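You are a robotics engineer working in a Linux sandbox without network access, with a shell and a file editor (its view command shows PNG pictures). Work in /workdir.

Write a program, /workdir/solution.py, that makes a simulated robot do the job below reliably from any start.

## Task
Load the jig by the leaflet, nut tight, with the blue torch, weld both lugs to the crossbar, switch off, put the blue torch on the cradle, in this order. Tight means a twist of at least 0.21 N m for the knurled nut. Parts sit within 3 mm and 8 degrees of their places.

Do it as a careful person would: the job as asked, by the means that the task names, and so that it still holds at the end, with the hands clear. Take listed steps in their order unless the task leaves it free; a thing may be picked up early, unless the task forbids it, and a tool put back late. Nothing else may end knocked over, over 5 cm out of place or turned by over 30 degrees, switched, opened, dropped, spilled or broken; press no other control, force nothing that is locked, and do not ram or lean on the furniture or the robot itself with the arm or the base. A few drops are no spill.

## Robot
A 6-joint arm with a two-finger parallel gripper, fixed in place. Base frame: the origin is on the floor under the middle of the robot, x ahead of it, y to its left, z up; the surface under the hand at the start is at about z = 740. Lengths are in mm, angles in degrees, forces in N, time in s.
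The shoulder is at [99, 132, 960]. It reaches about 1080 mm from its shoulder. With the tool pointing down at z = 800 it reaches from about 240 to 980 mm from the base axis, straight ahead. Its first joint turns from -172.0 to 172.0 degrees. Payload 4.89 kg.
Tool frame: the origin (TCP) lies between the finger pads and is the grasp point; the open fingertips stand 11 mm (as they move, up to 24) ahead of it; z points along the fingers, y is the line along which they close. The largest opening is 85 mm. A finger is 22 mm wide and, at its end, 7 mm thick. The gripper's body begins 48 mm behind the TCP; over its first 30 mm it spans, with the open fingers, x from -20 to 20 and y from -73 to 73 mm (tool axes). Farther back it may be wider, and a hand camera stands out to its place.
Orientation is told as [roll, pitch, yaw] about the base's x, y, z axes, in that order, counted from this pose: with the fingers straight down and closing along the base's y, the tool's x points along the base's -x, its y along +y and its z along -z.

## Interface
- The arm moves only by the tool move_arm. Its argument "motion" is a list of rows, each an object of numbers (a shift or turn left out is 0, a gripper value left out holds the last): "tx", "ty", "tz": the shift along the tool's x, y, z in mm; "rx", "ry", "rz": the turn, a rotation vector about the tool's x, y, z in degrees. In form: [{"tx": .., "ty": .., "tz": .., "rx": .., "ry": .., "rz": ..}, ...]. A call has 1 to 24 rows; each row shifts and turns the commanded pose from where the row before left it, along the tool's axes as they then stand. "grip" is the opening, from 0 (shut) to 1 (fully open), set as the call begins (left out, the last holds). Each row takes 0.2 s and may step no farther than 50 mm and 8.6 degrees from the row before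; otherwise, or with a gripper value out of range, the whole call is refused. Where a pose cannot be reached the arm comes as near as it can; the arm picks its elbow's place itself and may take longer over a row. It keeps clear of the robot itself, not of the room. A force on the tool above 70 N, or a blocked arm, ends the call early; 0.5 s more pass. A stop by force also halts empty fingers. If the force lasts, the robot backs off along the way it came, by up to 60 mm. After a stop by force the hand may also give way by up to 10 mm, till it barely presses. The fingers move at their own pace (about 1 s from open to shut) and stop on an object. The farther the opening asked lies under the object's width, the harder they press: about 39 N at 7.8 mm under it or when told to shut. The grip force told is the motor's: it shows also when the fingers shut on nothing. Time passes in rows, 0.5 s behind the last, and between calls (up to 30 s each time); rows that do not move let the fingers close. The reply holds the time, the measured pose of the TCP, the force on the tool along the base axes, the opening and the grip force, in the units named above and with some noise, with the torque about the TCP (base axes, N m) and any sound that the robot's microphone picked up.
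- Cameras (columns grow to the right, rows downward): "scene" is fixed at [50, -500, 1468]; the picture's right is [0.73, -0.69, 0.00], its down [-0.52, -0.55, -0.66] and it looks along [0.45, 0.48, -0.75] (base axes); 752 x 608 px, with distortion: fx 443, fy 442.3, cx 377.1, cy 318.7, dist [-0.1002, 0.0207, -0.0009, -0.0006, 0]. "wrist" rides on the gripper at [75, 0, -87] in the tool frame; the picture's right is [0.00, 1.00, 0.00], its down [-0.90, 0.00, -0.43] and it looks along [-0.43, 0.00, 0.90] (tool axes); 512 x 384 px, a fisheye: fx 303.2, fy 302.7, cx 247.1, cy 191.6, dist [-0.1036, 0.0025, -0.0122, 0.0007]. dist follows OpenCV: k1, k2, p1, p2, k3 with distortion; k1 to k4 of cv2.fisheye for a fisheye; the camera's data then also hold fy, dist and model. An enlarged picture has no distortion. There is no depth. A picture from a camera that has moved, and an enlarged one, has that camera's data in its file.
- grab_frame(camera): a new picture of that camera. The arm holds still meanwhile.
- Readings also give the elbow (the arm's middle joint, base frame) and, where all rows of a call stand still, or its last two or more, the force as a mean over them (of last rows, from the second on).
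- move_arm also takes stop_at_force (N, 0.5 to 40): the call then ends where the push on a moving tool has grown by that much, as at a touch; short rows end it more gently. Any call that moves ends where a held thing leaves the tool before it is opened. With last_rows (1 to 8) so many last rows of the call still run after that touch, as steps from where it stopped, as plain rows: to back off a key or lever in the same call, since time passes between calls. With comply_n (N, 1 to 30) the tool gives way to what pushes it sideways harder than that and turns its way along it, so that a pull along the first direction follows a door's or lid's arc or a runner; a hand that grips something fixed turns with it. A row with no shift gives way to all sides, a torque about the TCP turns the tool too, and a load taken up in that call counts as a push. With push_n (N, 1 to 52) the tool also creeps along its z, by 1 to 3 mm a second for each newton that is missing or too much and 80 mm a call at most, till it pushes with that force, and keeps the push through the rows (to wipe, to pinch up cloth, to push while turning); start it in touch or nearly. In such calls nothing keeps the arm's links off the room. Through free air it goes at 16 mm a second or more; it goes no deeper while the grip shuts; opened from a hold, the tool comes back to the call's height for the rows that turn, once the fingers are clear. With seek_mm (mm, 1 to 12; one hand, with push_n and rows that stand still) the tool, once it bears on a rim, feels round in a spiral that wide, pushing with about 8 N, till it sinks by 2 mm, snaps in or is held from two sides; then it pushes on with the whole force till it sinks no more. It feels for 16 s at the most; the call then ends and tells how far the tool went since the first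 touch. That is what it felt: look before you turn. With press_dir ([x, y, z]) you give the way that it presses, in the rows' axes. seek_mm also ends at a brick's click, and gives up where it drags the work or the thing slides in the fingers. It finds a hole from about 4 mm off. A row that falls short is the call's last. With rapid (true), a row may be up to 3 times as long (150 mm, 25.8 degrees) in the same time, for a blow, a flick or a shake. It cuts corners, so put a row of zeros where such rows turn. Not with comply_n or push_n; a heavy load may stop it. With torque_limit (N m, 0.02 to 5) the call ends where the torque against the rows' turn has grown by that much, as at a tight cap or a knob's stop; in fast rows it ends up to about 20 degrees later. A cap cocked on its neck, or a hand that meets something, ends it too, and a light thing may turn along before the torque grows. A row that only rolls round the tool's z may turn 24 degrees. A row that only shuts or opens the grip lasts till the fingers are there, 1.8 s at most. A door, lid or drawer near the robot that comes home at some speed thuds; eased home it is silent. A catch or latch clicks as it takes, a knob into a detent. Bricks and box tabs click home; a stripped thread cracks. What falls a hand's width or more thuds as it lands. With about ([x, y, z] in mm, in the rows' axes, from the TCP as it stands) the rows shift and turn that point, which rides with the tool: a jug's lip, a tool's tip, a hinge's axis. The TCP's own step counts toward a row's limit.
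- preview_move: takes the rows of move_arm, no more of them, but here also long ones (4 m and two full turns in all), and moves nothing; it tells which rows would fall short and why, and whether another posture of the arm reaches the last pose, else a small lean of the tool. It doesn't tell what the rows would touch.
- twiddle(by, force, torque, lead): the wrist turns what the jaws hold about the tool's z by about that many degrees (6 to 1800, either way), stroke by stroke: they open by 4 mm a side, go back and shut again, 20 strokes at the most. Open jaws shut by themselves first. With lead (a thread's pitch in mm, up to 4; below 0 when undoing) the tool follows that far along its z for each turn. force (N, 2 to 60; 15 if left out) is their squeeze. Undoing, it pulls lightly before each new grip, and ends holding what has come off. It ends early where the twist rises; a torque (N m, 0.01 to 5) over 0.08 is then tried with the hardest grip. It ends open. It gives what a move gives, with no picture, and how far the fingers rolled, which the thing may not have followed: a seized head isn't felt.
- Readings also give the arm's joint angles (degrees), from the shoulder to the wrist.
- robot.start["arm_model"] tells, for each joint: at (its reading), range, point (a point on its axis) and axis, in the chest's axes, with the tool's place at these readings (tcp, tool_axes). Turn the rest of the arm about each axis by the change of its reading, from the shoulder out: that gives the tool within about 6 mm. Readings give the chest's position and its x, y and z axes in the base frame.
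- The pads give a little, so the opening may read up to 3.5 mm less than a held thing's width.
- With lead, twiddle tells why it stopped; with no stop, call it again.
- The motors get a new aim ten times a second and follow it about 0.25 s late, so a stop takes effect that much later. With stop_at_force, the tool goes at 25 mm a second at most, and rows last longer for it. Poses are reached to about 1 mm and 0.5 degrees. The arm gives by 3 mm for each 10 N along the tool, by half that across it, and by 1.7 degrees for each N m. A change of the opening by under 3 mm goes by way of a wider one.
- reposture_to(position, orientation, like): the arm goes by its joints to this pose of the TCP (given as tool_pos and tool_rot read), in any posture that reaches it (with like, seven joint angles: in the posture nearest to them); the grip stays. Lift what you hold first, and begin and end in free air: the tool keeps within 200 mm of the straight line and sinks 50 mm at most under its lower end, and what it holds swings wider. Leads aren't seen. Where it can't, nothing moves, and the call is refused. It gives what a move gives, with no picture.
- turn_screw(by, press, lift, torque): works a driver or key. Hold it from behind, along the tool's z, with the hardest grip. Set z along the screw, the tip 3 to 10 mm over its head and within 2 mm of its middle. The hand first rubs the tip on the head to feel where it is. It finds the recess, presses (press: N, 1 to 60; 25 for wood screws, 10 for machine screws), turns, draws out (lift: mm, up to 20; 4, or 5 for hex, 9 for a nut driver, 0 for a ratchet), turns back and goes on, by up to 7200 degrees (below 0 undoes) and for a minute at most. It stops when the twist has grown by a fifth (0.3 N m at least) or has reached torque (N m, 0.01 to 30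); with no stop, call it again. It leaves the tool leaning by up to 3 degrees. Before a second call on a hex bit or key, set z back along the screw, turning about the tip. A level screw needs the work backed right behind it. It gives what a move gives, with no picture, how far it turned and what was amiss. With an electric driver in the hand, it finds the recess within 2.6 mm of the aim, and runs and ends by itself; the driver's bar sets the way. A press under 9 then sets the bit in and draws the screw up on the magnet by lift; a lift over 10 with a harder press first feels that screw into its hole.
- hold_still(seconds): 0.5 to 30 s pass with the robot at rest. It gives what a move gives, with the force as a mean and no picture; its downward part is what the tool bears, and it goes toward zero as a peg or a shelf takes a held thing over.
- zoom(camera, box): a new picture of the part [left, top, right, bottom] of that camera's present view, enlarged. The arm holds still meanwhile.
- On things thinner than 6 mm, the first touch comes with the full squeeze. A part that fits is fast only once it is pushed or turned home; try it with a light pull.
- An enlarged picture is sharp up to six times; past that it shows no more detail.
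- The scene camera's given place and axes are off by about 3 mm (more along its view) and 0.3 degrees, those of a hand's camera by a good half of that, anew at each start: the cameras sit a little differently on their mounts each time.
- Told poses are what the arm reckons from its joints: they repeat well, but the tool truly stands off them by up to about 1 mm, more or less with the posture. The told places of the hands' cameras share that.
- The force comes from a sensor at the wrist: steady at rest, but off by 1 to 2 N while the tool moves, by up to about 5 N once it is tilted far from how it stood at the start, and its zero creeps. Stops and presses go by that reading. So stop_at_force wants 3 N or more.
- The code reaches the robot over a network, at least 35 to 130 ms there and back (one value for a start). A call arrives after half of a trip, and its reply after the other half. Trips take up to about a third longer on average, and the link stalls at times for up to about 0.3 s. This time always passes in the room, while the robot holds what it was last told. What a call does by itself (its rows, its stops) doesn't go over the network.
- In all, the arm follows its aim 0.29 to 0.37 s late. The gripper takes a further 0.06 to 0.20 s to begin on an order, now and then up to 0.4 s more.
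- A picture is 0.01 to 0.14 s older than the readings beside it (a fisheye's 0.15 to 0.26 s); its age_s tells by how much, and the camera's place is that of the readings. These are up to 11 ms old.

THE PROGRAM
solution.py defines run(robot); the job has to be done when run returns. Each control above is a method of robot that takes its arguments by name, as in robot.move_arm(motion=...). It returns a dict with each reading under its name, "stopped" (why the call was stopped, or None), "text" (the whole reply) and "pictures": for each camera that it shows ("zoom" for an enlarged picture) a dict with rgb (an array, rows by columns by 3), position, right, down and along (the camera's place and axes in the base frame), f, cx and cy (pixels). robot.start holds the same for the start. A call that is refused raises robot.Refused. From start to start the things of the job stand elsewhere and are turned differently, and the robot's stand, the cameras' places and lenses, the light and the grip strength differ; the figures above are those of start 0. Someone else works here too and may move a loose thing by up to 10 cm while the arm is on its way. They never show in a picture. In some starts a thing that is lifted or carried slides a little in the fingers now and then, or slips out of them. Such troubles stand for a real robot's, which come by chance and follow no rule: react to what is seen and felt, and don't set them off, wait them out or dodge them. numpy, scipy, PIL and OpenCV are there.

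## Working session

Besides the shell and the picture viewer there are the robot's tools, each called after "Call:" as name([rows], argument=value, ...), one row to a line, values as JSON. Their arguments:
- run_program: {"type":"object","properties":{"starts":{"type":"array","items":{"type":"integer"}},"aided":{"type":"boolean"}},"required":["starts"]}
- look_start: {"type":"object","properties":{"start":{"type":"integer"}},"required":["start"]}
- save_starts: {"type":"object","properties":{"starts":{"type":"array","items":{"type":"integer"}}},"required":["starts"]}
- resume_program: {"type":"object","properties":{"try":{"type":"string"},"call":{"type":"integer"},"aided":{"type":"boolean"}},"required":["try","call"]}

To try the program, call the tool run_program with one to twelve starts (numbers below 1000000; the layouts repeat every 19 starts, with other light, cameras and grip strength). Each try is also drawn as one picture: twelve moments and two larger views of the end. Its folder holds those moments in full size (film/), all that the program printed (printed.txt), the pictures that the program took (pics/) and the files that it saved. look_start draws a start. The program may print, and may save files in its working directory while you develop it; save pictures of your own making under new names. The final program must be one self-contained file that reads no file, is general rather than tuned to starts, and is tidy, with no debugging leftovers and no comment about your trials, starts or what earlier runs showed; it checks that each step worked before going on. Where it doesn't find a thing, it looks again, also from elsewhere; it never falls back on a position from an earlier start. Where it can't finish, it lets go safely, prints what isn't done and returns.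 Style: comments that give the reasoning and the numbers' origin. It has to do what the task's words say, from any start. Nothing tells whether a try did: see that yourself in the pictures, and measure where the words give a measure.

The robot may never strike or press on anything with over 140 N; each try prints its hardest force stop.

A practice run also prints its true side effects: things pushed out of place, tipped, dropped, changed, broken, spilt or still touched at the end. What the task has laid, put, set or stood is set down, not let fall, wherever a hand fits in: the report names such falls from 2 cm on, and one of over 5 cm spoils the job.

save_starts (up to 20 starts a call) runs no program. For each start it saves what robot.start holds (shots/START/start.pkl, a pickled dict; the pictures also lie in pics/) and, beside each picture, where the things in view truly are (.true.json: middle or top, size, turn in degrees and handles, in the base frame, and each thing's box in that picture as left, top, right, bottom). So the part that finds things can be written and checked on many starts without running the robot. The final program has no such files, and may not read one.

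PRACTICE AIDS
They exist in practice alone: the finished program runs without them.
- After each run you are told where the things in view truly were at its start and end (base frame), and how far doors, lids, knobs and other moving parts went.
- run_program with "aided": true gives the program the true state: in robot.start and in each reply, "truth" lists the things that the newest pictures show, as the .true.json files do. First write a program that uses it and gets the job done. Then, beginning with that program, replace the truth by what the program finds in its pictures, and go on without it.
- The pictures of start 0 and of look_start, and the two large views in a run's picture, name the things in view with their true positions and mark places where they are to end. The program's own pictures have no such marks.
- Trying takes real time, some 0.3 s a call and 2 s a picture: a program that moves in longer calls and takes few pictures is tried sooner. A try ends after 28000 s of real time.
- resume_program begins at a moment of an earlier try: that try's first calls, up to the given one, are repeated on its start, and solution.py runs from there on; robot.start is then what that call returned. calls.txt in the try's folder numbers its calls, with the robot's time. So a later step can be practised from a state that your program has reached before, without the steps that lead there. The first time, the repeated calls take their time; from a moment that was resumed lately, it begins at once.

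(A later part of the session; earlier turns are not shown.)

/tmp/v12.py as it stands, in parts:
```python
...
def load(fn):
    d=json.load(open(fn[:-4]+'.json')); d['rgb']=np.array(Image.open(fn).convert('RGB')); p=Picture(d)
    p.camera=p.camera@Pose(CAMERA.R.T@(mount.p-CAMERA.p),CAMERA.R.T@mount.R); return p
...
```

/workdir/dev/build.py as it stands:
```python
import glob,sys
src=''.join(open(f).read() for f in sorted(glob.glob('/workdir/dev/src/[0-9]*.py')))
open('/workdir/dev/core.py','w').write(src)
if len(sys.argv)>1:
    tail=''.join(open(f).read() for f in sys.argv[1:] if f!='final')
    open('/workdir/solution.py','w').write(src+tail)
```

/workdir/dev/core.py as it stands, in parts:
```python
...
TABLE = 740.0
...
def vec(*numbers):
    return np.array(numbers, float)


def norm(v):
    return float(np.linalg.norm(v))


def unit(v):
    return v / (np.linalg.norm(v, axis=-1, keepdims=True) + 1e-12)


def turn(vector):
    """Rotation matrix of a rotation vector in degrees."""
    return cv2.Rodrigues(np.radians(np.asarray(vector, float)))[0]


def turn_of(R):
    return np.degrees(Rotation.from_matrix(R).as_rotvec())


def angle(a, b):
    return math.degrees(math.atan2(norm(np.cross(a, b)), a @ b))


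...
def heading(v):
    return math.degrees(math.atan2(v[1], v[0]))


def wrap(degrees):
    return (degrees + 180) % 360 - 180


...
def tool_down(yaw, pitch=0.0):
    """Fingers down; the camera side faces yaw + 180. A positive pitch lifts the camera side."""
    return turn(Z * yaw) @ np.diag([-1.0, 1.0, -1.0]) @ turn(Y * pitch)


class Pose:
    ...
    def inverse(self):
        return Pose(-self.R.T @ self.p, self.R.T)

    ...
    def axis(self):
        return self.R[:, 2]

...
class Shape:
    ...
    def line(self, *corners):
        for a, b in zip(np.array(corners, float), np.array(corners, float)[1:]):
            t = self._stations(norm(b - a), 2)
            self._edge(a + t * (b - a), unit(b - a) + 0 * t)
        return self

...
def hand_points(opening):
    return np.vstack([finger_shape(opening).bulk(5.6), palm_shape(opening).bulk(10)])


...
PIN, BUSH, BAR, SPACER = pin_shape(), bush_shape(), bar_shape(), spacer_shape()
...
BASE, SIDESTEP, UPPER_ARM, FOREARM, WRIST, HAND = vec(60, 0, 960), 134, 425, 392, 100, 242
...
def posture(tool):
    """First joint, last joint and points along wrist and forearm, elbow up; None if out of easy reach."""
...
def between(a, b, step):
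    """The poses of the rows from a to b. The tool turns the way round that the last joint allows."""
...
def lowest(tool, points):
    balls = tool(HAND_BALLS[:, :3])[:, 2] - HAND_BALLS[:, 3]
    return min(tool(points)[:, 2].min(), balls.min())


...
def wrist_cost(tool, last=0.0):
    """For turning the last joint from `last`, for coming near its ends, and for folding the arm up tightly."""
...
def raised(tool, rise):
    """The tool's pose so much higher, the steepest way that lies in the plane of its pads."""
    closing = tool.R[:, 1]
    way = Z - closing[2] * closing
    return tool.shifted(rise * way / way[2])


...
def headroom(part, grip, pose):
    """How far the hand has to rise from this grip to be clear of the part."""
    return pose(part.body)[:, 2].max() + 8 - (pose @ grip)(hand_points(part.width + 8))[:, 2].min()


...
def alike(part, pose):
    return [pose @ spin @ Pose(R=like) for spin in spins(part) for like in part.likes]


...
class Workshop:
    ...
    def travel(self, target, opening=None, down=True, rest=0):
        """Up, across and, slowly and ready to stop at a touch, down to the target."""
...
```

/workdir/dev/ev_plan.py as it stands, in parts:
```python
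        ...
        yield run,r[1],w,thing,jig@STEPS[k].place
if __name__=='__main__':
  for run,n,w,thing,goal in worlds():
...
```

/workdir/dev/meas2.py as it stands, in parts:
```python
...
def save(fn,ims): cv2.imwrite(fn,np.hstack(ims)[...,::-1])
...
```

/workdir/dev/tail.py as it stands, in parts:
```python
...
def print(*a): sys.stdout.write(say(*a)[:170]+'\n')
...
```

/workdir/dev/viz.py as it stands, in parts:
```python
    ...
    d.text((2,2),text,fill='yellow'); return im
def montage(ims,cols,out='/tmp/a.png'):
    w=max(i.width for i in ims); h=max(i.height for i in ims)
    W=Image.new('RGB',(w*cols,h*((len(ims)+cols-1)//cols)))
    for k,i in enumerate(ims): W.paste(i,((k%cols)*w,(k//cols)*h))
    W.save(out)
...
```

```bash
cd /workdir; sed -n 330,622p dev/src/7_job.py
```

```text
        self.lay(max(poses, key=lambda pose: min(6, clearance((pose @ grip).shifted(Z * 10), self.hand(), room))))

    def drag(self, thing):
        """Deal with a part that offers no grip: push it over if it is on edge, or else draw it along by its top."""
        (part, pose), room = thing, Solids(self.others(thing))
        self.drags += 1  # each time another way is favoured
        topple = part in (STRAP, LUG) and abs(pose.axis[2]) < 0.5 and plan_topple(part, pose, room)
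        plan = topple or plan_drag(part, pose, room, turn(Z * 100 * self.drags) @ X)
        if not plan:
            raise Lost(f"the fingers can't get at the {part.name}")
        tool, shift = plan
        self.travel(tool.shifted(Z * 15), 0)
        if not topple:
            self.arm.feel(tool.shifted(-6 * Z), 4, 2)
            self.arm.move(self.arm.pose.shifted(shift), 3, push_n=15 if part is BAR else 6)
        elif not self.arm.feel(tool, 4, 2):
            self.arm.feel(tool.shifted(shift), step=2)
        self.loose[self.loose.index(thing)] = part, pose.shifted(shift * (1, 1, 0))
        self.check(self.arm.move(self.arm.pose.shifted(Z * 25), 10))

    def set_aside(self, thing, goal=None):
        thing, pictures = self.examine(thing)
        plan = self.plan_aside(thing, goal)
        if not plan:
            return self.drag(thing)
        self.pick(thing, pictures, plan)
        self.lay(plan.goal)

    def make_room(self, thing, goal):
        """Move what keeps a part from its place: the part itself to a handier spot, or else its neighbour."""
        part, pose = thing
        if not self.plan_aside(thing, goal):
            for other in self.loose:
                near = min(norm(other[1].p - place.p) for place in (pose, goal)) < other[0].radius + 120
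                if other is not thing and near and self.plan(thing, alike(part, goal) + alike(part, pose), other):
                    return self.set_aside(other)
        return self.set_aside(thing, goal)

    def seat(self, part, goal, *without):
        """Where a part truly sits on its guide, and how sure that is."""
        others, slack = self.others(*without), (1, 1, 3, 1, 1, 0.1 if part.round else 3)
        pictures = self.close_up(part, goal, others)
        tries = [fit(part, goal.shifted(Z * up), pictures, others, slack) for up in (0, -8, 6, 12, 20, 30)]
        return max(tries, key=lambda t: t[1] - 0.003 * norm(t[0].p - goal.p))

    def try_step(self, part, place, depth):
        """One go at a step of the leaflet. It tells whether the part is loaded: a go may only make room."""
        if self.held:
            self.set_down()
        if self.stale:
            self.take_stock(part)
        goal = self.jig @ place
        goals = alike(part, goal)
        # Of two alike, the one nearer the jig goes first: it is the likelier to be in the way.
        things = sorted((t for t in self.loose if t[0] is part), key=lambda t: norm(t[1].p - self.jig.p))
        if not things:
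            raise Lost(f"no {part.name} is in sight")
        thing = next((t for t in things if self.plan(t, goals)), things[0])
        for other in self.loose:
            if other is not thing and Solids([other]).distance(goal(part.body)).min() < 4:
                return self.set_aside(other)
        thing, pictures = self.examine(thing)
        plan = self.plan(thing, goals)
        if not plan and self.bumps:
            self.bumps = []
            raise Lost(f"something unseen is in the way to the {part.name}")
        if not plan:
            return self.make_room(thing, goal)
        self.pick(thing, pictures, plan)
        self.put(plan.goal, depth)
        pose, score = self.seat(part, goal)
        if score < 0.45:
            raise Lost(f"the {part.name} isn't seen in its place")
        # The job allows 3 mm and 8 degrees. A nut may rest at any height on the thread.
        if norm(pose.p - goal.p) > (9 if part is NUT else 2.8) or angle(pose.axis, goal.axis) > 5:
            self.loose.append((part, squared(part, pose)))
            raise Upset(f"the {part.name} doesn't sit right")
        self.fixed.append((part, goal))
        return True

    def try_tighten(self):
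        """Run the nut down. It is tight when the twist has risen and it is seen to lie on the strap."""
        nut, tight = dict(self.fixed)[NUT], self.jig((0, 38, 64))
        # The fingertips end 3.5 above the strap.
        grips = [Pose(nut.p + Z * (fingertip(NUT.width) - 4.5), tool_down(yaw)) for yaw in range(0, 360, 15)]
        tool = min(grips, key=wrist_cost)
        self.travel(tool.shifted(Z * 20), NUT.width + 16)
        self.check(self.arm.move(tool.shifted(Z * 20)) or self.arm.feel(tool, step=2))
        for _ in range(6):
            # 0.3 N m leaves a margin over the 0.21 asked for. The stud is an M8: 1.25 mm a turn.
            self.arm.reading = self.robot.twiddle(by=1800, force=15, torque=0.3, lead=1.25)
            if self.arm.reading["stopped"] or tool.p[2] - self.arm.pose.p[2] > nut.p[2] - tight[2] + 2:
                break
        firm = "torque" in (self.arm.reading["stopped"] or "")
        self.release(NUT.width + 16, 25)
        pose, score = self.seat(NUT, Pose(tight), self.fixed[-1])
        self.fixed[-1] = NUT, Pose(np.r_[tight[:2], np.clip(pose.p[2], tight[2], nut.p[2])]) if score > 0.45 else nut
        return firm and score > 0.45 and pose.p[2] - tight[2] < SEATED


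class Welder(Loader):
    """Works the torch. Its button clicks on and off; one hand can press it only while the cradle bears the torch."""

    def __init__(self, robot):
        super().__init__(robot)
        self.live = False
        self.home = None  # the torch's pose on the cradle
        self.taken = None  # the grip in which it left the cradle
        self.regrips = 0
        self.unwelded = {}  # for each seam, a picture from before
        self.gaps = collections.Counter()  # for each seam, how many passes in a row left a gap

    def torch_things(self):
        return [thing for thing in self.fixed if thing[0] in (TORCH, LEAD)]

    def note_torch(self, pose):
        self.fixed = [thing for thing in self.fixed if thing not in self.torch_things()]
        if pose:
            self.fixed += [(TORCH, pose), (LEAD, pose)]

    def locate_torch(self):
        guess, others = dict(self.fixed).get(TORCH, self.home), self.others(*self.torch_things())
        pictures = self.close_up(TORCH, guess, others)
        tries = [fit(TORCH, guess @ Pose(X * along), pictures, others, (4, 4, 3, 3, 2, 4)) for along in (0, 8, -8)]
        pose, score = max(tries, key=lambda t: t[1])
        if score < 0.4:
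            raise Upset("the torch isn't seen on its cradle")
        self.note_torch(pose)
        self.home = self.home or pose
        return pose

    def press_button(self):
        """Press the button with the shut fingers; it has switched if it clicked."""
        torch = self.locate_torch()
        room, options = Solids(self.others()), []
        for yaw, pitch in itertools.product(range(0, 360, 30), (0, -10, -20)):
            R = tool_down(heading(torch.R[:, 0]) + yaw, pitch)
            # Leaning fingers press with an edge.
            tool = Pose(torch(BUTTON) - R @ vec(7 if pitch else 0, 0, fingertip(0)), R)
            options.append((wrist_cost(tool, self.last_joint()) + abs(pitch) / 10, tool))
        tool = cheapest(options, lambda tool: crowding(tool.shifted(Z * 10), [0], room, 25))[1]
        if tool is None:
            raise Upset("the button is out of reach")
        self.travel(tool.shifted(Z * 25), 0)
        self.check(self.arm.feel(tool.shifted(Z * 8)))
        self.arm.feel(tool.shifted(-9 * Z), 10, 1)  # the button goes in by 4, and the arm gives by 3
        clicked = "click" in self.arm.reading["text"]
        self.live ^= clicked
        self.check(self.arm.move(tool.shifted(Z * 25), 10))
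        if not clicked:
            raise Upset("the button didn't click")

    def take_torch(self):
        """Grip the handle from above, at its balance; leaning back, if the reach allows, shows the camera more."""
        torch = self.locate_torch()
        room = Solids(self.others(*self.torch_things()))
        options = [((20 - pitch) / 10, Pose((10, 0, 10), tool_down(180, pitch))) for pitch in range(20, -31, -5)]
        # The reach has to last a little higher than the hand goes now, in case the torch slides in the fingers.
        grip = cheapest(options, lambda grip: crowding(torch @ grip, (30, 54), room, 55))[1]
        if grip is None:
            raise Upset("the torch is out of reach")
        tool = torch @ grip
        self.travel(tool.shifted(Z * 40), 54)
        self.check(self.arm.move(tool.shifted(Z * 40)) or self.arm.feel(tool))
        self.arm.grip(0)
        if not 26 < self.arm.opening < 33:
            self.release(54, 40)
            raise Upset("the fingers didn't close on the torch")
        self.note_torch(None)
        self.taken = grip @ Pose(tool.inverse(self.arm.pose.p) * (1, 0, 1))
        self.held = TORCH, self.taken
        self.check(self.arm.feel(tool.shifted(Z * 30), FIRM + 3))  # it weighs 3 N

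    def rest_torch(self):
        """Lower the torch into its cradle till that bears it, and let go."""
        self.travel((self.home @ self.held[1]).shifted(Z * 30), down=False, rest=2)
        self.regard_held()
        tool = self.home @ self.held[1]
        self.check(self.arm.feel(tool.shifted(Z * 22)) or self.arm.move(tool.shifted(Z * 22)))
        self.arm.feel(tool.shifted(-5 * Z), 8, 1.5)
        self.check()
        if self.arm.pose.p[2] - tool.p[2] > 4:
            self.arm.feel(tool.shifted(Z * 30), FIRM + 3)
            raise Upset("the torch doesn't sink into its cradle")
        self.note_torch(self.home)
        self.release(54, 40)

    def view_seam(self, seam):
        """A picture down into a seam's corner, past the side of the held torch."""
        self.travel(viewpoint(seam((0, -50, 0)), heading(seam.R[:, 0]) - 90, 20, 290, -17), rest=2)
        return self.arm.picture(seam.p, 34)

    def run_bead(self, seam, first, last):
        """Lead the wire along the corner. The welder's label asks for 3 to 8 mm/s: a millimetre a row makes 5."""
        level = seam.R @ turn(Z * 90)  # a level torch points its nozzle into the corner at 50 degrees

        def tool(u, back=0):
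            return Pose(seam((u, -0.9, 0.4)) - level @ (WIRE_TIP + back * NOZZLE), level) @ self.held[1]

        self.travel(tool(first + 2.5, 25), rest=2)
        self.regard_held()
        # From one picture the wire of a torch that has slid is less sure than that of one fresh from the cradle.
        if norm(self.held[1].inverse.p - self.taken.inverse.p) > 3 and self.regrips < 2:
            self.regrips += 1
            self.rest_torch()
            raise Upset("the torch slid in the fingers")
        self.check(self.arm.move(tool(first + 2.5, 10), 10, rest=1))
        run = [tool(u) for u in np.arange(first, last - 0.1, -1.02)]
        self.check(self.arm.follow([tool(first + 1.5, 3)] + run + [tool(last - 1, 8), tool(last - 1, 25)]))

    def try_weld(self, middle):
        """Weld a lug's 44 mm seam, or the stretch of it that shows no bead yet."""
        seam = self.jig @ Pose((middle, -20, 28))
        if not self.held:
            if not self.live:
                self.press_button()
            self.take_torch()
        picture = self.view_seam(seam)
        # A bead changes over a third of the strip; without one, next to nothing changes.
        bare = np.flatnonzero(bead_cover(self.unwelded.setdefault(middle, picture), picture, seam) < 0.12)
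        if len(bare):
            self.run_bead(seam, 5.5 * bare[-1] - 16, 5.5 * bare[0] - 22.5)
            bare = np.flatnonzero(bead_cover(self.unwelded[middle], self.view_seam(seam), seam) < 0.12)
        if len(bare) == 8:
            self.live = False
            self.rest_torch()
            raise Upset("the torch struck no arc")
        self.gaps[middle] = self.gaps[middle] + 1 if len(bare) else 0
        return self.gaps[middle] in (0, 3)  # yet more passes might burn through the tube

    def try_switch_off(self):
        if self.held and self.held[0] is TORCH:
            self.rest_torch()
        if self.live:
            self.press_button()
        return True

    def try_put_away(self):
        """Take the torch, now off, and put it squarely on its cradle for good."""
        if not self.held:
            self.take_torch()
        self.rest_torch()
        return norm(self.locate_torch().p - self.home.p) < 8

    def try_empty_hand(self):
        if self.held and self.held[0] is not TORCH:
            self.set_down()
        return self.try_switch_off()

    def withdraw(self):
        if self.held:
            # Nothing better has worked: lower the thing till it bears on something, and let go.
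            self.arm.feel(self.arm.pose.shifted(Z * (TABLE - 5 - lowest(self.arm.pose, self.hand()))))
            self.release(self.arm.opening + 10, 50)
        if self.jig:
            self.travel(Pose(self.jig((0, -100, 260)), tool_down(heading(self.jig.p))), 85)
        return True

    def persist(self, action, *arguments):
        """Try an action till it tells that it worked."""
        for _ in range(12):
            try:
                if action(*arguments):
                    return
            except (Upset, self.robot.Refused) as upset:
                print("Once more:", upset)
                self.stale |= isinstance(upset, Lost)
        raise GiveUp("it went wrong too often")


def run(robot):
    job = Welder(robot)
    agenda = ([("find the jig", job.find_jig)]
              + [(f"load a {step.part.name}", job.try_step, *step) for step in STEPS]
              + [("tighten the nut", job.try_tighten),
                 ("weld the first lug", job.try_weld, 45), ("weld the second lug", job.try_weld, -45),
                 ("switch off", job.try_switch_off), ("put the torch on the cradle", job.try_put_away)])
    # However the job goes, the torch is left off and the hand empty and out of the way.
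    closing = [("set down the load and leave the torch off", job.try_empty_hand), ("take the hand away", job.withdraw)]
    undone = []
    for item in agenda + closing:
        name, action, *arguments = item
        if undone and item not in closing:
            undone.append(name)
            continue
        try:
            job.persist(action, *arguments)
        except Exception as reason:  # whatever the reason, the closing steps still have to run
            print(f"Can't {name}: {reason}.")
            undone.append(name)
    if any(job.gaps.values()):
        undone.append("close a gap in a bead")
    print(f"Not done: {', '.join(undone)}." if undone else "The job is done.")
```

```bash
cd /workdir; cat dev/tail.py dev/resume.py dev/drop.py; ls runs | tail -30
```

```text
# ================= DEBUG TAIL
import pickle, time, traceback, sys
LOG=[]; _T=[0.0]; TRUTH={}
def fmt(v): return np.array2string(np.asarray(v,float),precision=1,suppress_small=True,floatmode='fixed').replace('  ',' ').replace('[ ','[')
class Spy:
    def __init__(s,r): s.r=r; s.start=r.start; s.Refused=r.Refused; s.n=0; s.job=None; s.z=0
    def __getattr__(s,name):
        f=getattr(s.r,name)
        def g(**kw):
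            s.n+=1; s.z+=name=='zoom'; r=f(**kw); _T[0]=r.get('t',_T[0])
            for t in r.get('truth') or []:
                if 'centre' in t: TRUTH.setdefault(t['name'],[]).insert(0,t)
            if 'tool_pos' in r:
                opts={k:(round(v,2) if isinstance(v,float) else v) for k,v in kw.items() if k!='motion'}
                extra=[l[:110] for l in r['text'].split('\n') if l.startswith(('heard','fingers rolled','the tool went'))]
                j=s.job and s.job.jig
                LOG.append('  #%d t%.0f %s %d %s J%s rot%s F%s T%s op%.1f g%.0f %s %s'%(s.n,r['t'],name[:4],len(kw.get('motion',[])),opts or '',fmt(j.inverse(r['tool_pos']) if j else r['tool_pos']),fmt(r['tool_rot']),fmt(r['contact_force']),r['wrist_torque'],r['opening'],r['grasp_force'],(r['stopped'] or '')[:150],extra or ''))
            else: LOG.append('  #%d %s z%d'%(s.n,name,s.z))
            return r
        return g
def say(*a):
    line='[%d t%.0f] '%(SPY.n,_T[0])+' '.join(map(str,a)); LOG.append(line); return line
def print(*a): sys.stdout.write(say(*a)[:170]+'\n')
PICS=[]
def keep(tag,pictures,**kw):
    PICS.append(dict(tag=tag,n=SPY.n,pics=[dict(lens={k:v for k,v in p.lens.items() if k!='rgb'},tool=(p.tool.p,p.tool.R),cam=(p.camera.p,p.camera.R),op=p.opening,n=p.n) for p in pictures],**kw))
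def P(p): return (p.p,p.R)
def W(L): return [(a.name,b.p,b.R) for a,b in L]
def wrapf(owner,name,after):
    d=globals() if owner is None else None
    f=d[name] if d else getattr(owner,name)
    def g(*a,**k):
        r=f(*a,**k); after(r,*a); return r
    if d: d[name]=g
    else: setattr(owner,name,g)
def JJ(p): return fmt(SPY.job.jig.inverse(p))
wrapf(Arm,'picture',lambda r,*a: setattr(r,'n',SPY.z))
wrapf(None,'calibrate',lambda r,*a: say('cal',fmt(r[0].p),'%.1f'%heading(r[0].R[:,0]),fmt(r[1].p-CAMERA.p),'%.2f'%r[2]))
_ov=[None]
wrapf(Overview,'__init__',lambda r,o,p,c,h,*a: np.size(h)>1 and _ov.__setitem__(0,p))
wrapf(Workshop,'find_parts',lambda r,j,*a: keep('survey',_ov[0],shape='jig',pose=P(j.jig),others=W(j.fixed),loose=W(j.loose)) or say('survey',len(j.fixed),*['%s%s%s'%(a.name[:3],fmt(j.jig.inverse(b.p).round()).replace('.0',''),'/%d'%angle(b.axis,Z) if b.axis[2]<.99 else '') for a,b in j.loose]))
wrapf(None,'pinpoint',lambda r,part,g,pics,o: (say('exam',part.name,JJ(r[0].p),'tilt %.0f'%angle(r[0].axis,Z),'%.2f'%r[1]),keep('exam',pics,shape=part.name,pose=P(r[0]),guess=P(g),others=W(o))))
def _inf(r,sh,e,pic,o):
    say('hand',sh.name,fmt(pic.tool.R.T@(r[0].p-e.p)),fmt(pic.tool.R.T@turn_of(r[0].R@e.R.T)),'%.2f'%r[1]); keep('hand',[pic],shape=sh.name,pose=P(r[0]),guess=P(e),others=W(o))
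wrapf(None,'in_fingers',_inf)
_last=[None]
wrapf(Workshop,'close_up',lambda r,*a:_last.__setitem__(0,r))
wrapf(Loader,'seat',lambda r,j,part,goal,*w:(say('seat',part.name,fmt(j.jig.R.T@(r[0].p-goal.p)),fmt(turn_of(r[0].R@goal.R.T)),'%.2f'%r[1]),keep('seat',_last[0],shape=part.name,pose=P(r[0]),guess=P(goal),others=W(j.others(*w)))))
wrapf(Welder,'locate_torch',lambda r,j:(say('torch',JJ(r.p),fmt(turn_of(j.jig.R.T@r.R@turn(Z*-90)))),keep('torch',_last[0],shape='torch',pose=P(r),guess=P(r),others=[])))
wrapf(None,'bead_cover',lambda r,a,b,seam: a is b or (say('bead',r.round(2)),keep('bead',[a,b],shape='lug',pose=P(seam),others=[])))
wrapf(Loader,'ease_home',lambda r,j,t: say('ease left %.1f'%(j.arm.pose.p[2]-t.p[2])))
_nov=novelties
def novelties(*a):
    L=list(itertools.islice(_nov(*a),6)); say('novel',*[fmt(SPY.job.jig.inverse(p)[:2].round()).replace('.0','') for p in L]); return iter(L)
wrapf(None,'plan_drag',lambda r,part,*a: say('drag',part.name,r and (JJ(r[0].p),fmt(SPY.job.jig.R.T@r[1]))))
_pick=Loader.pick
def pick(j,thing,pictures,plan):
    say('plan',thing[0].name,'c%.1f lean %d>%d op%d'%(plan.cost,angle((plan.start@plan.grip).axis,-Z),angle((plan.goal@plan.grip).axis,-Z),plan.opening),fmt(plan.grip.p),'to',JJ(plan.goal.p)); return _pick(j,thing,pictures,plan)
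Loader.pick=pick
STATES={}
def state(j): return dict(jig=P(j.jig),mount=P(j.arm.mount),fixed=W(j.fixed),loose=W(j.loose),vacated=W(j.vacated),live=j.live,home=j.home and P(j.home),lens={k:v for k,v in j.arm.lens.items() if k!='rgb'},held=j.held and (j.held[0].name,*P(j.held[1])))
_persist=Welder.persist
def persist(j,action,*a,**k):
    if j.jig: STATES[SPY.n]=state(j)
    say('==',action.__name__,a[0].name if a and hasattr(a[0],'name') else ''); return _persist(j,action,*a,**k)
Welder.persist=persist
wrapf(Workshop,'__init__',lambda r,j,robot:setattr(SPY,'job',j))
_run=run
def main(robot): _run(robot)
def run(robot):
    global SPY
    SPY=Spy(robot)
    try: main(SPY)
    except Exception: sys.stdout.write(say(traceback.format_exc()[-900:]))
    say('cpu %.0f'%time.process_time())
    open('log.txt','w').write('\n'.join(LOG)+'\n'); pickle.dump(dict(pics=PICS,states=STATES),open('dbg.pkl','wb'))
"""python3 dev/resume.py RUN CALL test.py : builds solution.py that resumes with the state saved at that call; test.py defines test(job)"""
import sys,pickle,glob,base64,subprocess,zlib
run,call,test=sys.argv[1],int(sys.argv[2]),sys.argv[3]
f=sorted(glob.glob('/workdir/runs/*'+run))[-1]
S=pickle.load(open(f+'/dbg.pkl','rb'))['states']
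print('states at',sorted(S))
st=S[call]
code='''
import base64,zlib
ST=pickle.loads(zlib.decompress(base64.b64decode(%r)))
SH={s.name:s for s in list(globals().values()) if isinstance(s,Shape)}
def things(L): return [(SH[n],Pose(p,R)) for n,p,R in L]
def main(robot):
    robot.start=dict(robot.start,pictures={'wrist':dict(ST['lens'],rgb=np.zeros((384,512,3),np.uint8))})
    j=Welder(robot)
    j.jig,j.arm.mount,j.fixed,j.loose,j.vacated,j.live=Pose(*ST['jig']),Pose(*ST['mount']),things(ST['fixed']),things(ST['loose']),things(ST.get('vacated',[])),ST['live']
    j.home=ST['home'] and Pose(*ST['home']); j.held=ST['held'] and (SH[ST['held'][0]],Pose(*ST['held'][1:]))
    test(j)
'''%base64.b64encode(zlib.compress(pickle.dumps(st))).decode()
open('/tmp/_res.py','w').write(code)
subprocess.run(['python3','/workdir/dev/build.py','/workdir/dev/tail.py','/tmp/_res.py',test])

# ===== practice only: let parts go in mid-air to exercise the recovery
import random
_put=Loader.put; DROPPED=collections.Counter(); RNG=random.Random()
def put(j,goal,depth):
    part=j.held[0]
    if not DROPPED: RNG.seed(round(float(j.jig.p[0]*1000)))
    DROPPED['n']+=1
    if depth and DROPPED[part]<1 and RNG.random()<.75:
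        DROPPED[part]+=1
        mode=RNG.random()
        if mode<.65:
            up=RNG.uniform(20,70); j.arm.move(j.arm.pose.shifted(Z*up),10); say('DROP',part.name,'up %.0f'%up)
        else:
            j.rise(); room,points=Solids(j.others()),j.hand()
            top=way_out((goal@j.held[1]).shifted(Z*(depth+5)),points,room)[1]; rows=route(j.arm.pose,top,points,room)
            k=RNG.randint(1,len(rows)); j.arm.follow(rows[:k]); say('DROP',part.name,'row %d/%d'%(k,len(rows)),JJ(j.arm.pose.p))
        j.arm.grip(part.width+10); j.arm.grip(0); j.check()
    return _put(j,goal,depth)
Loader.put=put
024_start43
025_start104
025_start105
025_start106
025_start107
025_start108
025_start109
025_start110
025_start111
025_start113
025_start114
026_start104
026_start115
026_start116
026_start117
026_start118
026_start119
026_start120
026_start121
026_start122
026_start131
027_start118
028_start38
028_start43
028_start55
028_start61
028_start66
028_start67
028_start69
028_start73
```

```bash
cd /workdir; grep -n -E "^\[|#1(3[5-9]|4[0-9]) " runs/028_start67/log.txt | sed -n '/#135/,/#149/p' | cut -c1-230 | head -40; echo; sed -n 139,146p runs/028_start67/calls.txt | cut -c1-400; ls runs/028_start67; grep -n "cal " runs/028_start67/log.txt
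```

```text
157:  #135 t377 move 6 {'grip': 1.0} J[-60.5 -293.0 141.0] rot[-0.2 -4.8 -29.8] F[-0.8 1.1 -0.1] T[-0.17, -0.14, 0.01] op85.2 g0  
158:  #136 zoom z46
159:  #137 t379 move 6 {'grip': 1.0} J[-26.4 -419.0 140.2] rot[-0.1 -5.0 -30.2] F[-0.3 1.0 0.2] T[-0.15, -0.05, 0.0] op85.2 g0  
160:  #138 zoom z47
161:[138 t379] exam pin [-59.9 -357.4  -4.1] tilt 99 0.72
162:[138 t379] plan pin c3.4 lean 39>60 op28 [16.9 0.0 6.7] to [85.0 0.0 23.0]
163:  #139 t402 move 10 {'grip': 0.33} J[-54.3 -378.6 125.3] rot[-1.8 -27.6 -38.6] F[-2.4 0.7 -0.4] T[-0.09, -0.34, 0.1] op28.1 g0  
164:  #140 t402 move 11 {'stop_at_force': 6} J[-54.3 -378.5 125.1] rot[-1.7 -27.6 -38.6] F[-2.3 0.4 -0.4] T[-0.06, -0.34, 0.11] op28.1 g0  
165:  #141 zoom z48
166:  #142 t404 move 3  J[-55.0 -377.8 123.9] rot[-1.7 -27.6 -38.6] F[-2.0 0.4 -0.2] T[-0.06, -0.29, 0.08] op28.1 g0  
167:  #143 t404 move 24 {'stop_at_force': 6} J[-54.9 -377.7 123.9] rot[-1.7 -27.6 -38.6] F[-2.5 0.2 0.3] T[-0.01, -0.32, 0.12] op28.1 g0  
168:  #144 t405 move 7 {'stop_at_force': 6} J[-54.9 -377.7 123.9] rot[-1.7 -27.6 -38.6] F[-2.5 0.4 0.2] T[-0.04, -0.32, 0.11] op28.1 g0  
169:  #145 t407 move 1 {'grip': 0.0} J[-55.1 -377.7 123.9] rot[-2.1 -28.0 -38.5] F[-1.9 0.6 0.0] T[-0.08, -0.26, 0.06] op0.0 g33  
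170:  #146 t408 move 1 {'grip': 0.33} J[-55.1 -377.7 123.9] rot[-2.1 -28.0 -38.5] F[-1.9 0.5 -0.1] T[-0.07, -0.25, 0.06] op28.1 g0  
171:  #147 t409 move 8 {'stop_at_force': 15} J[-55.1 -377.7 123.9] rot[-2.1 -28.0 -38.5] F[-1.9 0.8 -0.2] T[-0.1, -0.26, 0.07] op28.1 g0  
172:[147 t409] Once more: the fingers didn't close on the pin
173:  #148 t411 move 8 {'grip': 1.0} J[16.5 -460.7 313.7] rot[0.3 10.2 -44.7] F[0.1 0.8 -0.2] T[-0.12, 0.02, 0.03] op84.8 g0  
174:  #149 zoom z49

139 401.5 s move_arm
140 402.4 s move_arm
141 402.5 s zoom
142 403.5 s move_arm
143 404.4 s move_arm
144 405.3 s move_arm
145 406.8 s move_arm
146 408.1 s move_arm
calls.txt
dbg.pkl
film
film.png
log.txt
pics
printed.txt
solution.py
10:[8 t17] cal [473.8 -233.0 756.1] -44.9 [0.4 -0.7 0.3] 0.99
```

```bash
cd /workdir; grep -n "==" runs/028_start67/log.txt | head; cat > /tmp/t1.py <<'E'
def test(j):
    import sys
    out=open('probe.txt','w')
    j.loose=[t for t in j.loose]
    part=PIN
    pose=j.jig@Pose((-59.9,-357.4,-4.1))
    # same as logged exam
    thing=(PIN,Pose(*EX))
    j.loose=[t for t in j.loose if not (t[0] is PIN and norm(t[1].p-thing[1].p)<400 and t[1].axis[2]<.9)]+[thing]
    goal=j.jig@Pose((85,0,23))
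    plan=j.plan(thing,alike(PIN,goal))
    up=headroom(part,plan.grip,plan.start)
    target=raised(plan.start@plan.grip,up)
    out.write('plan %s %s lean %.0f posture %s\n'%(plan.cost,target.p,angle(target.axis,-Z),posture(target)))
    mv=j.robot.r.move_arm
    try: j.travel(target,plan.opening,rest=2)
    except Upset as e: out.write(str(e))
    out.write(j.arm.reading['text']+'\n')
    step=j.arm.pose.inverse@target
    rows=[dict(zip(("tx","ty","tz","rx","ry","rz"),np.r_[step.p,turn_of(step.R)].tolist()))]
    r=j.robot.r.preview_move(motion=rows)
    out.write(str({k:v for k,v in r.items() if k!='pictures'})+'\n')
    out.write(str(j.robot.r.start.get('arm_model'))+'\n')
    out.close()
E
python3 - <<'E'
import pickle
D=pickle.load(open('/workdir/runs/028_start67/dbg.pkl','rb'))
print(sorted(D['states']))
e=[p for p in D['pics'] if p['tag']=='exam' and p['n']==138][0]
s=open('/tmp/t1.py').read()
open('/tmp/t1.py','w').write('EX=(np.array(%r),np.array(%r))\n'%(e['pose'][0].tolist(),e['pose'][1].tolist())+s)
E
```

```text
1:[0 t0] == find_jig 
11:[8 t17] == try_step pin
106:[90 t194] == try_step pin
516:[444 t997] == try_empty_hand 
517:[444 t997] == withdraw 
[8, 90, 444]
```

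```bash
cd /workdir; python3 dev/resume.py 028_start67 90 /tmp/t1.py
```

```text
states at [8, 90, 444]
```

Call:
resume_program(try="028_start67", call=138)

```text
start 67: the program ran to its end; ended at 386 s after 3 calls; force stops 0; side effects: none; picture: runs/029_start67/film.png
truly, at the start (base frame, mm): crossbar middle [587.0, -120.0, 760.0], turned -135.0 degrees; locating pin middle [808.0, -164.0, 777.0], turned -154.0 degrees; pivot bush middle [496.0, -106.0, 765.0], turned 88.0 degrees; copper spacer middle [506.0, -465.0, 750.0], turned 137.0 degrees; lug plate middle [271.0, -521.0, 763.0], turned -119.0 degrees; locating pin middle [700.0, 65.0, 789.0], turned -130.0 degrees; pivot bush middle [769.0, -209.0, 765.0], turned -74.0 degrees; copper spacer middle [583.0, -376.0, 750.0], turned -157.0 degrees; lug plate middle [232.0, -591.0, 763.0], turned -119.0 degrees; clamp strap middle [734.0, -103.0, 764.0], turned -131.0 degrees; knurled nut middle [889.0, -9.0, 748.0], turned 178.0 degrees; blue torch middle [408.0, -596.0, 807.0], turned -135.0 degrees; cradle top [389.0, -615.0, 819.0], turned -135.0 degrees; red torch button middle [422.0, -582.0, 856.0], slid to -0.0 (shut 0.0, open 4.0); blue lug board middle [282.0, -500.0, 752.0], turned -119.0 degrees; blue torch lead middle [264.0, -795.0, 764.0]
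truly, at the end (base frame, mm): crossbar middle [587.0, -120.0, 760.0], turned -135.0 degrees; locating pin middle [179.0, -444.0, 751.0], turned 37.0 degrees; pivot bush middle [496.0, -106.0, 765.0], turned 88.0 degrees; copper spacer middle [506.0, -465.0, 750.0], turned 137.0 degrees; lug plate middle [271.0, -521.0, 763.0], turned -119.0 degrees; locating pin middle [413.0, -173.0, 779.0], turned 95.0 degrees; pivot bush middle [353.0, -323.0, 765.0], turned -104.0 degrees; copper spacer middle [583.0, -376.0, 750.0], turned -157.0 degrees; lug plate middle [232.0, -591.0, 763.0], turned -119.0 degrees; clamp strap middle [734.0, -103.0, 764.0], turned -131.0 degrees; knurled nut middle [889.0, -9.0, 748.0], turned 178.0 degrees; blue torch middle [408.0, -596.0, 807.0], turned -135.0 degrees; cradle top [389.0, -615.0, 819.0], turned -135.0 degrees; blue lug board middle [282.0, -500.0, 752.0], turned -119.0 degrees; red torch button middle [422.0, -582.0, 856.0], slid to -0.0 (shut 0.0, open 4.0); blue torch lead middle [264.0, -795.0, 764.0]
truly, parts that move: red torch button slides from 0 (shut) to 4 (open) mm: -0 at the start, -0 to -0 on the way, -0 at the end
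```

```bash
cd /workdir; cat runs/029_start67/probe.txt | cut -c1-2500; cat runs/029_start67/log.txt | cut -c1-250
```

```text
plan 3.432362096751345 [ 172.13484532 -437.21197246  804.30080435] lean 39 posture (-113.74613043554285, -64.84883696186708, array([[  60.79811399, -330.95222768,  991.05465008],
       [  99.56771891, -242.82545321,  964.0252336 ],
       [ -23.08766383, -188.86568037,  964.0252336 ],
       [ -17.59479844, -176.37990678, 1080.83145727],
       [  80.18291645, -286.88884044,  977.53994184],
       [  38.24002754, -215.84556679,  964.0252336 ],
       [ -20.34123114, -182.62279358, 1022.42834543]]))
t: 385.7
tool_pos: [168.0, -462.6, 880.2]
tool_rot: [-1.7, -27.6, -38.6]
contact_force: [-2.5, 0.6, 0.2]
wrist_torque: [-0.06, -0.35, 0.1]
opening: 28.1
grasp_force: 0.1
joint angles: [-106.5, 3.8, 0.0, 138.8, 155.5, 65.3, -64.7]
elbow: [59.0, -28.9, 1383.8]
out of reach, approached as far as the arm can: row 1 (row 1: the arm would meet the robot's body; short by 11.0 mm and 4.0 degrees)
joints allow a turn about the tool's z of: [240.0, -110.0]
chest position: [0.2, 0.1, 960.1]
chest axes: [[1.0, 0.0, 0.0], [0.0, 1.0, 0.0], [0.0, 0.0, 1.0]]
{'stopped': None, 'text': "would fall short: row 1 (row 1: the arm would meet the robot's body; short by 80.0 mm and 12.0 degrees; no clear posture reaches the last pose from here; it does with the tool turned by [1.0, 13.0, -7.0] degrees about the base axes)", 'would fall short': "row 1 (row 1: the arm would meet the robot's body; short by 80.0 mm and 12.0 degrees; no clear posture reaches the last pose from here; it does with the tool turned by [1.0, 13.0, -7.0] degrees about the base axes)"}
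{'at': [-72.68, 8.1, 0.0, 98.15, 106.25, 90.01, -72.69], 'range': [[-170.0, 170.0], [-95.0, 112.0], [0.0, 0.0], [2.0, 164.0], [-66.0, 273.0], [-170.0, 170.0], [-175.0, 175.0]], 'point': [[60.0, 0.0, 0.0], [191.7, 41.1, 0.0], [191.7, 41.1, 0.0], [84.5, -55.1, 420.8], [196.5, -414.4, 311.1], [317.8, -376.5, 311.1], [347.5, -472.0, 211.1]], 'axis': [[0.0, 0.0, 1.0], [0.9547, 0.2977, 0.0], [0.0, 0.0, 0.0], [0.9547, 0.2977, 0.0], [-0.9547, -0.2977, 0.0], [-0.2977, 0.9547, -0.0001], [-0.0002, -0.0002, -1.0]], 'slides': [False, False, False, False, False, False, False], 'tcp': [347.5, -472.1, 69.1], 'tool_axes': [[-1.0, -0.0001, 0.0002], [-0.0001, 1.0, -0.0002], [-0.0002, -0.0002, -1.0]]}
  #1 t385 move 10 {'grip': 0.33} J[-54.4 -378.7 124.2] rot[-1.8 -27.7 -38.6] F[-2.5 0.6 0.3] T[-0.05, -0.34, 0.1] op28.1 g0  
  #2 t386 move 11 {'stop_at_force': 6} J[-54.4 -378.6 124.1] rot[-1.7 -27.6 -38.6] F[-2.5 0.6 0.2] T[-0.06, -0.35, 0.1] op28.1 g0  
[2 t386] cpu 5
```

```bash
cd /workdir; cat > /tmp/t2.py <<'E'
def test(j):
    rng=np.random.default_rng(1)
    res=[]
    j.travel(Pose((560,-100,1100),tool_down(-10)),85)
    here=j.arm.pose
    def row(a,b):
        step=a.inverse@b
        return dict(zip(("tx","ty","tz","rx","ry","rz"),np.r_[step.p,turn_of(step.R)].tolist()))
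    while len(res)<700:
        az=rng.uniform(-100,100); r=rng.uniform(250,620); z=rng.choice([rng.uniform(750,860),rng.uniform(750,1150)])
        lean=rng.uniform(0,62); d=rng.uniform(0,360)
        R=turn(turn(Z*d)@X*lean)@tool_down(az+rng.uniform(-150,150))
        tool=Pose(np.r_[(turn(Z*az)@vec(r,0,0))[:2],z],R)
        jt=posture(tool)
        if jt is None or abs(jt[1])>155: continue
        kn=norm((jt[2][2]-BASE)[:2])
        if kn>420 or lowest(tool,hand_points(40))<TABLE: continue
        mid=Pose(turn(Z*az)@vec(650,0,1050),tool_down(az))
        mid1=Pose(turn(Z*(az-10)/2)@vec(650,0,1050),tool_down((az-10)/2))
        far=Pose(tool.p+turn(Z*az)@vec(200,0,0),R)
        path=[here,mid1,mid]+between(mid,far,400)[2::3]+[far,tool]
        try: t=j.robot.r.preview_move(motion=[row(a,b) for a,b in zip(path,path[1:])][:24])['text']
        except j.robot.Refused as e: t='REF '+str(e)
        res.append((tool.p,tool.R,len(path)-1,t))
    pickle.dump(res,open('probe.pkl','wb'))
E
python3 dev/resume.py 028_start67 90 /tmp/t2.py
```

```text
states at [8, 90, 444]
```

Call:
resume_program(try="028_start67", call=138)

```text
start 67: the program ran to its end; ended at 425 s after 701 calls; force stops 0; side effects: none; picture: runs/030_start67/film.png
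truly, at the start (base frame, mm): crossbar middle [587.0, -120.0, 760.0], turned -135.0 degrees; locating pin middle [808.0, -164.0, 777.0], turned -154.0 degrees; pivot bush middle [496.0, -106.0, 765.0], turned 88.0 degrees; copper spacer middle [506.0, -465.0, 750.0], turned 137.0 degrees; lug plate middle [271.0, -521.0, 763.0], turned -119.0 degrees; locating pin middle [700.0, 65.0, 789.0], turned -130.0 degrees; pivot bush middle [769.0, -209.0, 765.0], turned -74.0 degrees; copper spacer middle [583.0, -376.0, 750.0], turned -157.0 degrees; lug plate middle [232.0, -591.0, 763.0], turned -119.0 degrees; clamp strap middle [734.0, -103.0, 764.0], turned -131.0 degrees; knurled nut middle [889.0, -9.0, 748.0], turned 178.0 degrees; blue torch middle [408.0, -596.0, 807.0], turned -135.0 degrees; cradle top [389.0, -615.0, 819.0], turned -135.0 degrees; red torch button middle [422.0, -582.0, 856.0], slid to -0.0 (shut 0.0, open 4.0); blue lug board middle [282.0, -500.0, 752.0], turned -119.0 degrees; blue torch lead middle [264.0, -795.0, 764.0]
truly, at the end (base frame, mm): crossbar middle [587.0, -120.0, 760.0], turned -135.0 degrees; locating pin middle [179.0, -444.0, 751.0], turned 37.0 degrees; pivot bush middle [496.0, -106.0, 765.0], turned 88.0 degrees; copper spacer middle [506.0, -465.0, 750.0], turned 137.0 degrees; lug plate middle [271.0, -521.0, 763.0], turned -119.0 degrees; locating pin middle [413.0, -173.0, 779.0], turned 95.0 degrees; pivot bush middle [353.0, -323.0, 765.0], turned -104.0 degrees; copper spacer middle [583.0, -376.0, 750.0], turned -157.0 degrees; lug plate middle [232.0, -591.0, 763.0], turned -119.0 degrees; clamp strap middle [734.0, -103.0, 764.0], turned -131.0 degrees; knurled nut middle [889.0, -9.0, 748.0], turned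 178.0 degrees; blue torch middle [408.0, -596.0, 807.0], turned -135.0 degrees; cradle top [389.0, -615.0, 819.0], turned -135.0 degrees; blue pin board middle [696.0, -24.0, 754.0], turned -131.0 degrees
truly, parts that move: red torch button slides from 0 (shut) to 4 (open) mm: -0 at the start, -0 to -0 on the way, -0 at the end
```

```bash
cd /workdir; python3 dev/build.py >/dev/null; cat > /tmp/p2.py <<'E'
import sys,pickle,re,collections; sys.path.insert(0,'/workdir/dev')
from core import *
res=pickle.load(open('/workdir/runs/030_start67/probe.pkl','rb'))
C=collections.Counter(re.sub(r'[-\d.]+','#',t)[:170] for *_,t in res)
for k,v in C.most_common(12): print(v,k)
from PIL import Image,ImageDraw
im=Image.new('RGB',(1500,700),'white'); d=ImageDraw.Draw(im)
rows=[]
for p,R,n,t in res:
    tool=Pose(p,R); jt=posture(tool); ok='short' not in t; body='body' in t or 'itself' in t
    wr,kn=jt[2][0]-BASE,jt[2][2]-BASE
    mid=jt[2][1]-BASE
    rows.append((ok,body,norm(kn[:2]),kn[2],norm(wr[:2]),wr[2],norm(mid[:2]),wrist_cost(tool),t,p))
    col='green' if ok else 'red' if body else 'blue'
    for k,q in enumerate((kn,mid,wr)):
        x,y=k*500+norm(q[:2])*1.0,450-q[2]
        d.ellipse((x-2,y-2,x+2,y+2),fill=col)
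for k in range(3):
    for r in range(0,500,50): d.line((k*500+r,690,k*500+r,700),fill='black'); d.text((k*500+r,675),str(r),fill='black')
    d.line((k*500,450,k*500+480,450),fill='gray')
im.save('/tmp/a.png')
pickle.dump(rows,open('/tmp/rows.pkl','wb'))
E
python3 /tmp/p2.py
```

```text
588 every row is in reach
61 would fall short: row # (row #: the arm would meet the robot's body; short by # mm and # degrees; no clear posture reaches the last pose from here; it does with the tool 
14 would fall short: row # (row #: the arm would meet the robot's body; short by # mm and # degrees; another posture of the arm reaches the last pose)
6 would fall short: row #, #, #, #, #, #, # (row #: the arm would meet the robot's body; short by # mm and # degrees; no clear posture reaches the last pose from here; it d
5 would fall short: row #, #, #, #, #, #, #, #, # (row #: the arm would meet the robot's body; short by # mm and # degrees; no clear posture reaches the last pose from here
3 would fall short: row #, # (row #: the arm would meet the robot's body; short by # mm and # degrees; another posture of the arm reaches the last pose)
3 would fall short: row #, #, #, #, # (row #: the arm would meet the robot's body; short by # mm and # degrees; no clear posture reaches the last pose from here)
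2 would fall short: row #, #, #, #, #, #, #, # (row #: the arm would meet the robot's body; short by # mm and # degrees; no clear posture reaches the last pose from here)
2 would fall short: row #, #, #, #, #, # (row #: the arm would meet the robot's body; short by # mm and # degrees; no clear posture reaches the last pose from here; it does
2 would fall short: row #, #, #, #, # (row #: the arm would meet the robot's body; short by # mm and # degrees; no clear posture reaches the last pose from here; it does wi
2 would fall short: row #, # (row #: the arm would meet the robot's body; short by # mm and # degrees; no clear posture reaches the last pose from here; it does with the to
1 would fall short: row #, #, # (row #: the arm would meet the robot's body; short by # mm and # degrees; no clear posture reaches the last pose from here; it does with the
```

View /tmp/a.png

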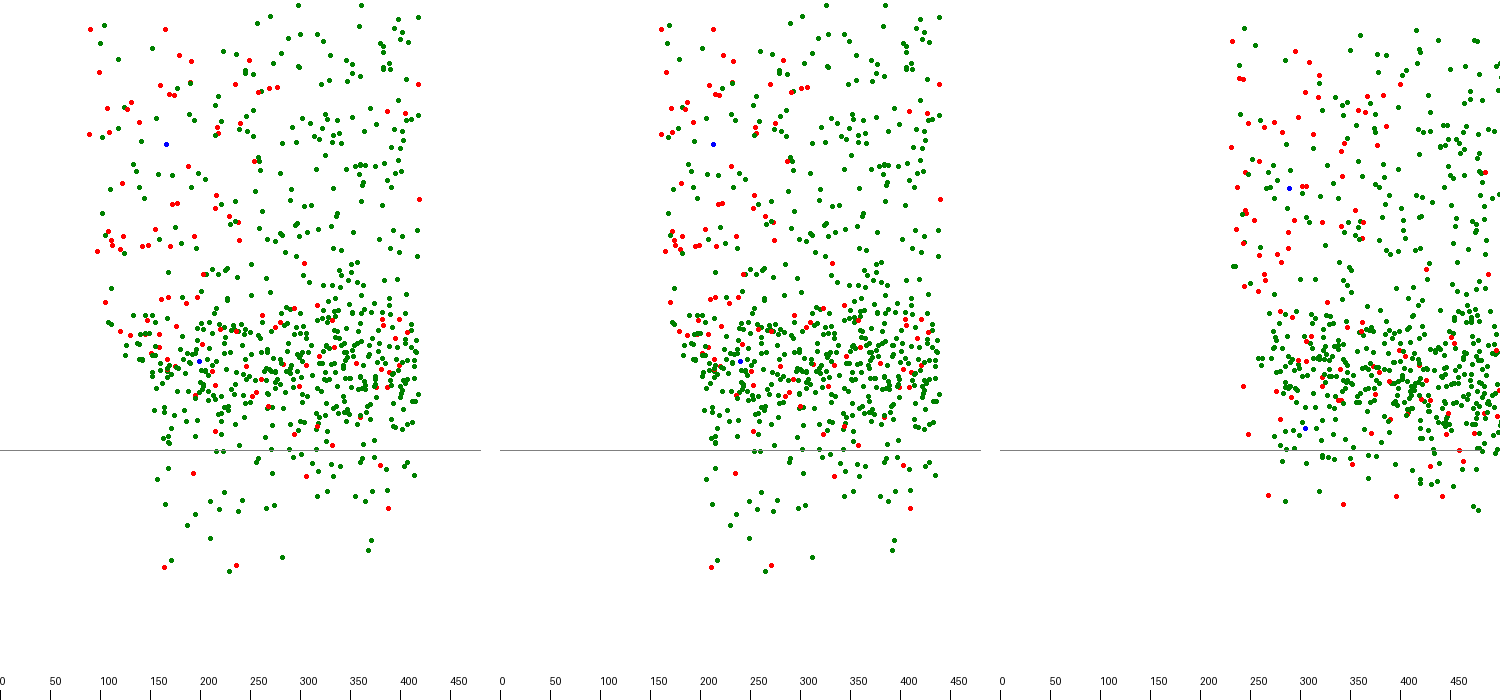

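```bash
cd /workdir; cat > /tmp/p3.py <<'E'
import sys,pickle,re,collections; sys.path.insert(0,'/workdir/dev')
from core import *
res=pickle.load(open('/workdir/runs/030_start67/probe.pkl','rb'))
def feats(tool):
    wrist = tool.p - HAND * tool.axis - BASE
    first = heading(wrist) - math.degrees(math.asin(SIDESTEP / norm(wrist[:2])))
    out, side = turn(Z * first).T[:2]
    link = unit(np.cross(tool.axis, side))
    knee = wrist - WRIST * link - SIDESTEP * side
    bend = (knee @ knee - UPPER_ARM ** 2 - FOREARM ** 2) / (2 * UPPER_ARM * FOREARM)
    last = math.degrees(math.atan2(tool.R[:, 0] @ np.cross(link, tool.axis), -tool.R[:, 0] @ link))
    shoulder = math.atan2(knee @ out, knee[2]) - math.atan2(FOREARM * math.sqrt(1 - bend ** 2),UPPER_ARM + FOREARM * bend)
    el=math.degrees(math.acos(bend)); sh=math.degrees(shoulder)
    la=math.degrees(math.atan2(link@out,link[2]))
    w1=(sh+el-la)%360
    w2=math.degrees(math.acos(-tool.axis@side))
    return dict(first=first,sh=sh,el=el,w1=wrap(w1),w2=w2,last=last,r=norm((tool.p-BASE)[:2]),z=tool.p[2],kr=knee@out,kz=knee[2],wr=norm(wrist[:2]),wz=wrist[2],x=tool.p[0],az=heading(tool.p),cost=min(wrist_cost(tool),9))
if __name__=='__main__':
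    F=[];Yv=[]
    for p,R,n,t in res:
        m=re.search(r'would fall short: row ([\d, ]+)\(',t)
        rows=[int(x) for x in m.group(1).replace(',',' ').split()] if m else []
        F.append(feats(Pose(p,R))); Yv.append(0 if not rows else 1 if rows==[n] else 2)
    Yv=np.array(Yv); print(np.bincount(Yv))
    keys=list(F[0]); A=np.array([[f[k] for k in keys] for f in F])
    def tree(idx,d):
        y=(Yv[idx]>0)
        if d==0 or y.sum()==0 or y.all(): print('  '*(5-d),'leaf',np.bincount(Yv[idx],minlength=3)); return
        best=None
        for k in range(len(keys)):
            for th in np.unique(A[idx,k])[1::2]:
                l=A[idx,k]<th
                if l.all() or not l.any(): continue
                g=sum(m.sum()*y[m].mean()*(1-y[m].mean()) for m in (l,~l))
                if best is None or g<best[0]: best=(g,k,th,l)
        _,k,th,l=best
        print('  '*(5-d),keys[k],'<%.0f'%th); tree(idx[l],d-1); print('  '*(5-d),keys[k],'>=%.0f'%th); tree(idx[~l],d-1)
    tree(np.arange(len(Yv)),4)
    print(feats(Pose((168.0, -462.6, 880.2),Rotation.from_euler('xyz',[-1.7, -27.6, -38.6],degrees=True).as_matrix()@tool_down(0))))
E
python3 /tmp/p3.py
```

```text
[588  74  38]
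   first <-108
     z <1129
       first <-113
         leaf [ 0 26 31]
       first >=-113
         first <-111
           leaf [1 1 1]
         first >=-111
           leaf [0 2 1]
     z >=1129
       leaf [2 0 0]
   first >=-108
     sh <-19
       first <33
         az <33
           leaf [37  0  0]
         az >=33
           leaf [6 4 0]
       first >=33
         leaf [ 0 28  0]
     sh >=-19
       az <-90
         sh <7
           leaf [1 0 0]
         sh >=7
           leaf [0 2 4]
       az >=-90
         cost <4
           leaf [541   9   1]
         cost >=4
           leaf [0 2 0]
{'first': -106.5307630341905, 'sh': 3.8712415433627148, 'el': 138.78474618527457, 'w1': 65.47055233926636, 'w2': 114.70934141111258, 'last': -64.69514491017529, 'r': 475.03974570555675, 'z': np.float64(880.2), 'kr': np.float64(266.4805831990737), 'kz': np.float64(112.38723583546448), 'wr': 387.8719317520968, 'wz': np.float64(134.56687321786353), 'x': np.float64(168.0), 'az': -70.04076423164571, 'cost': 0.10782524151695881}
```

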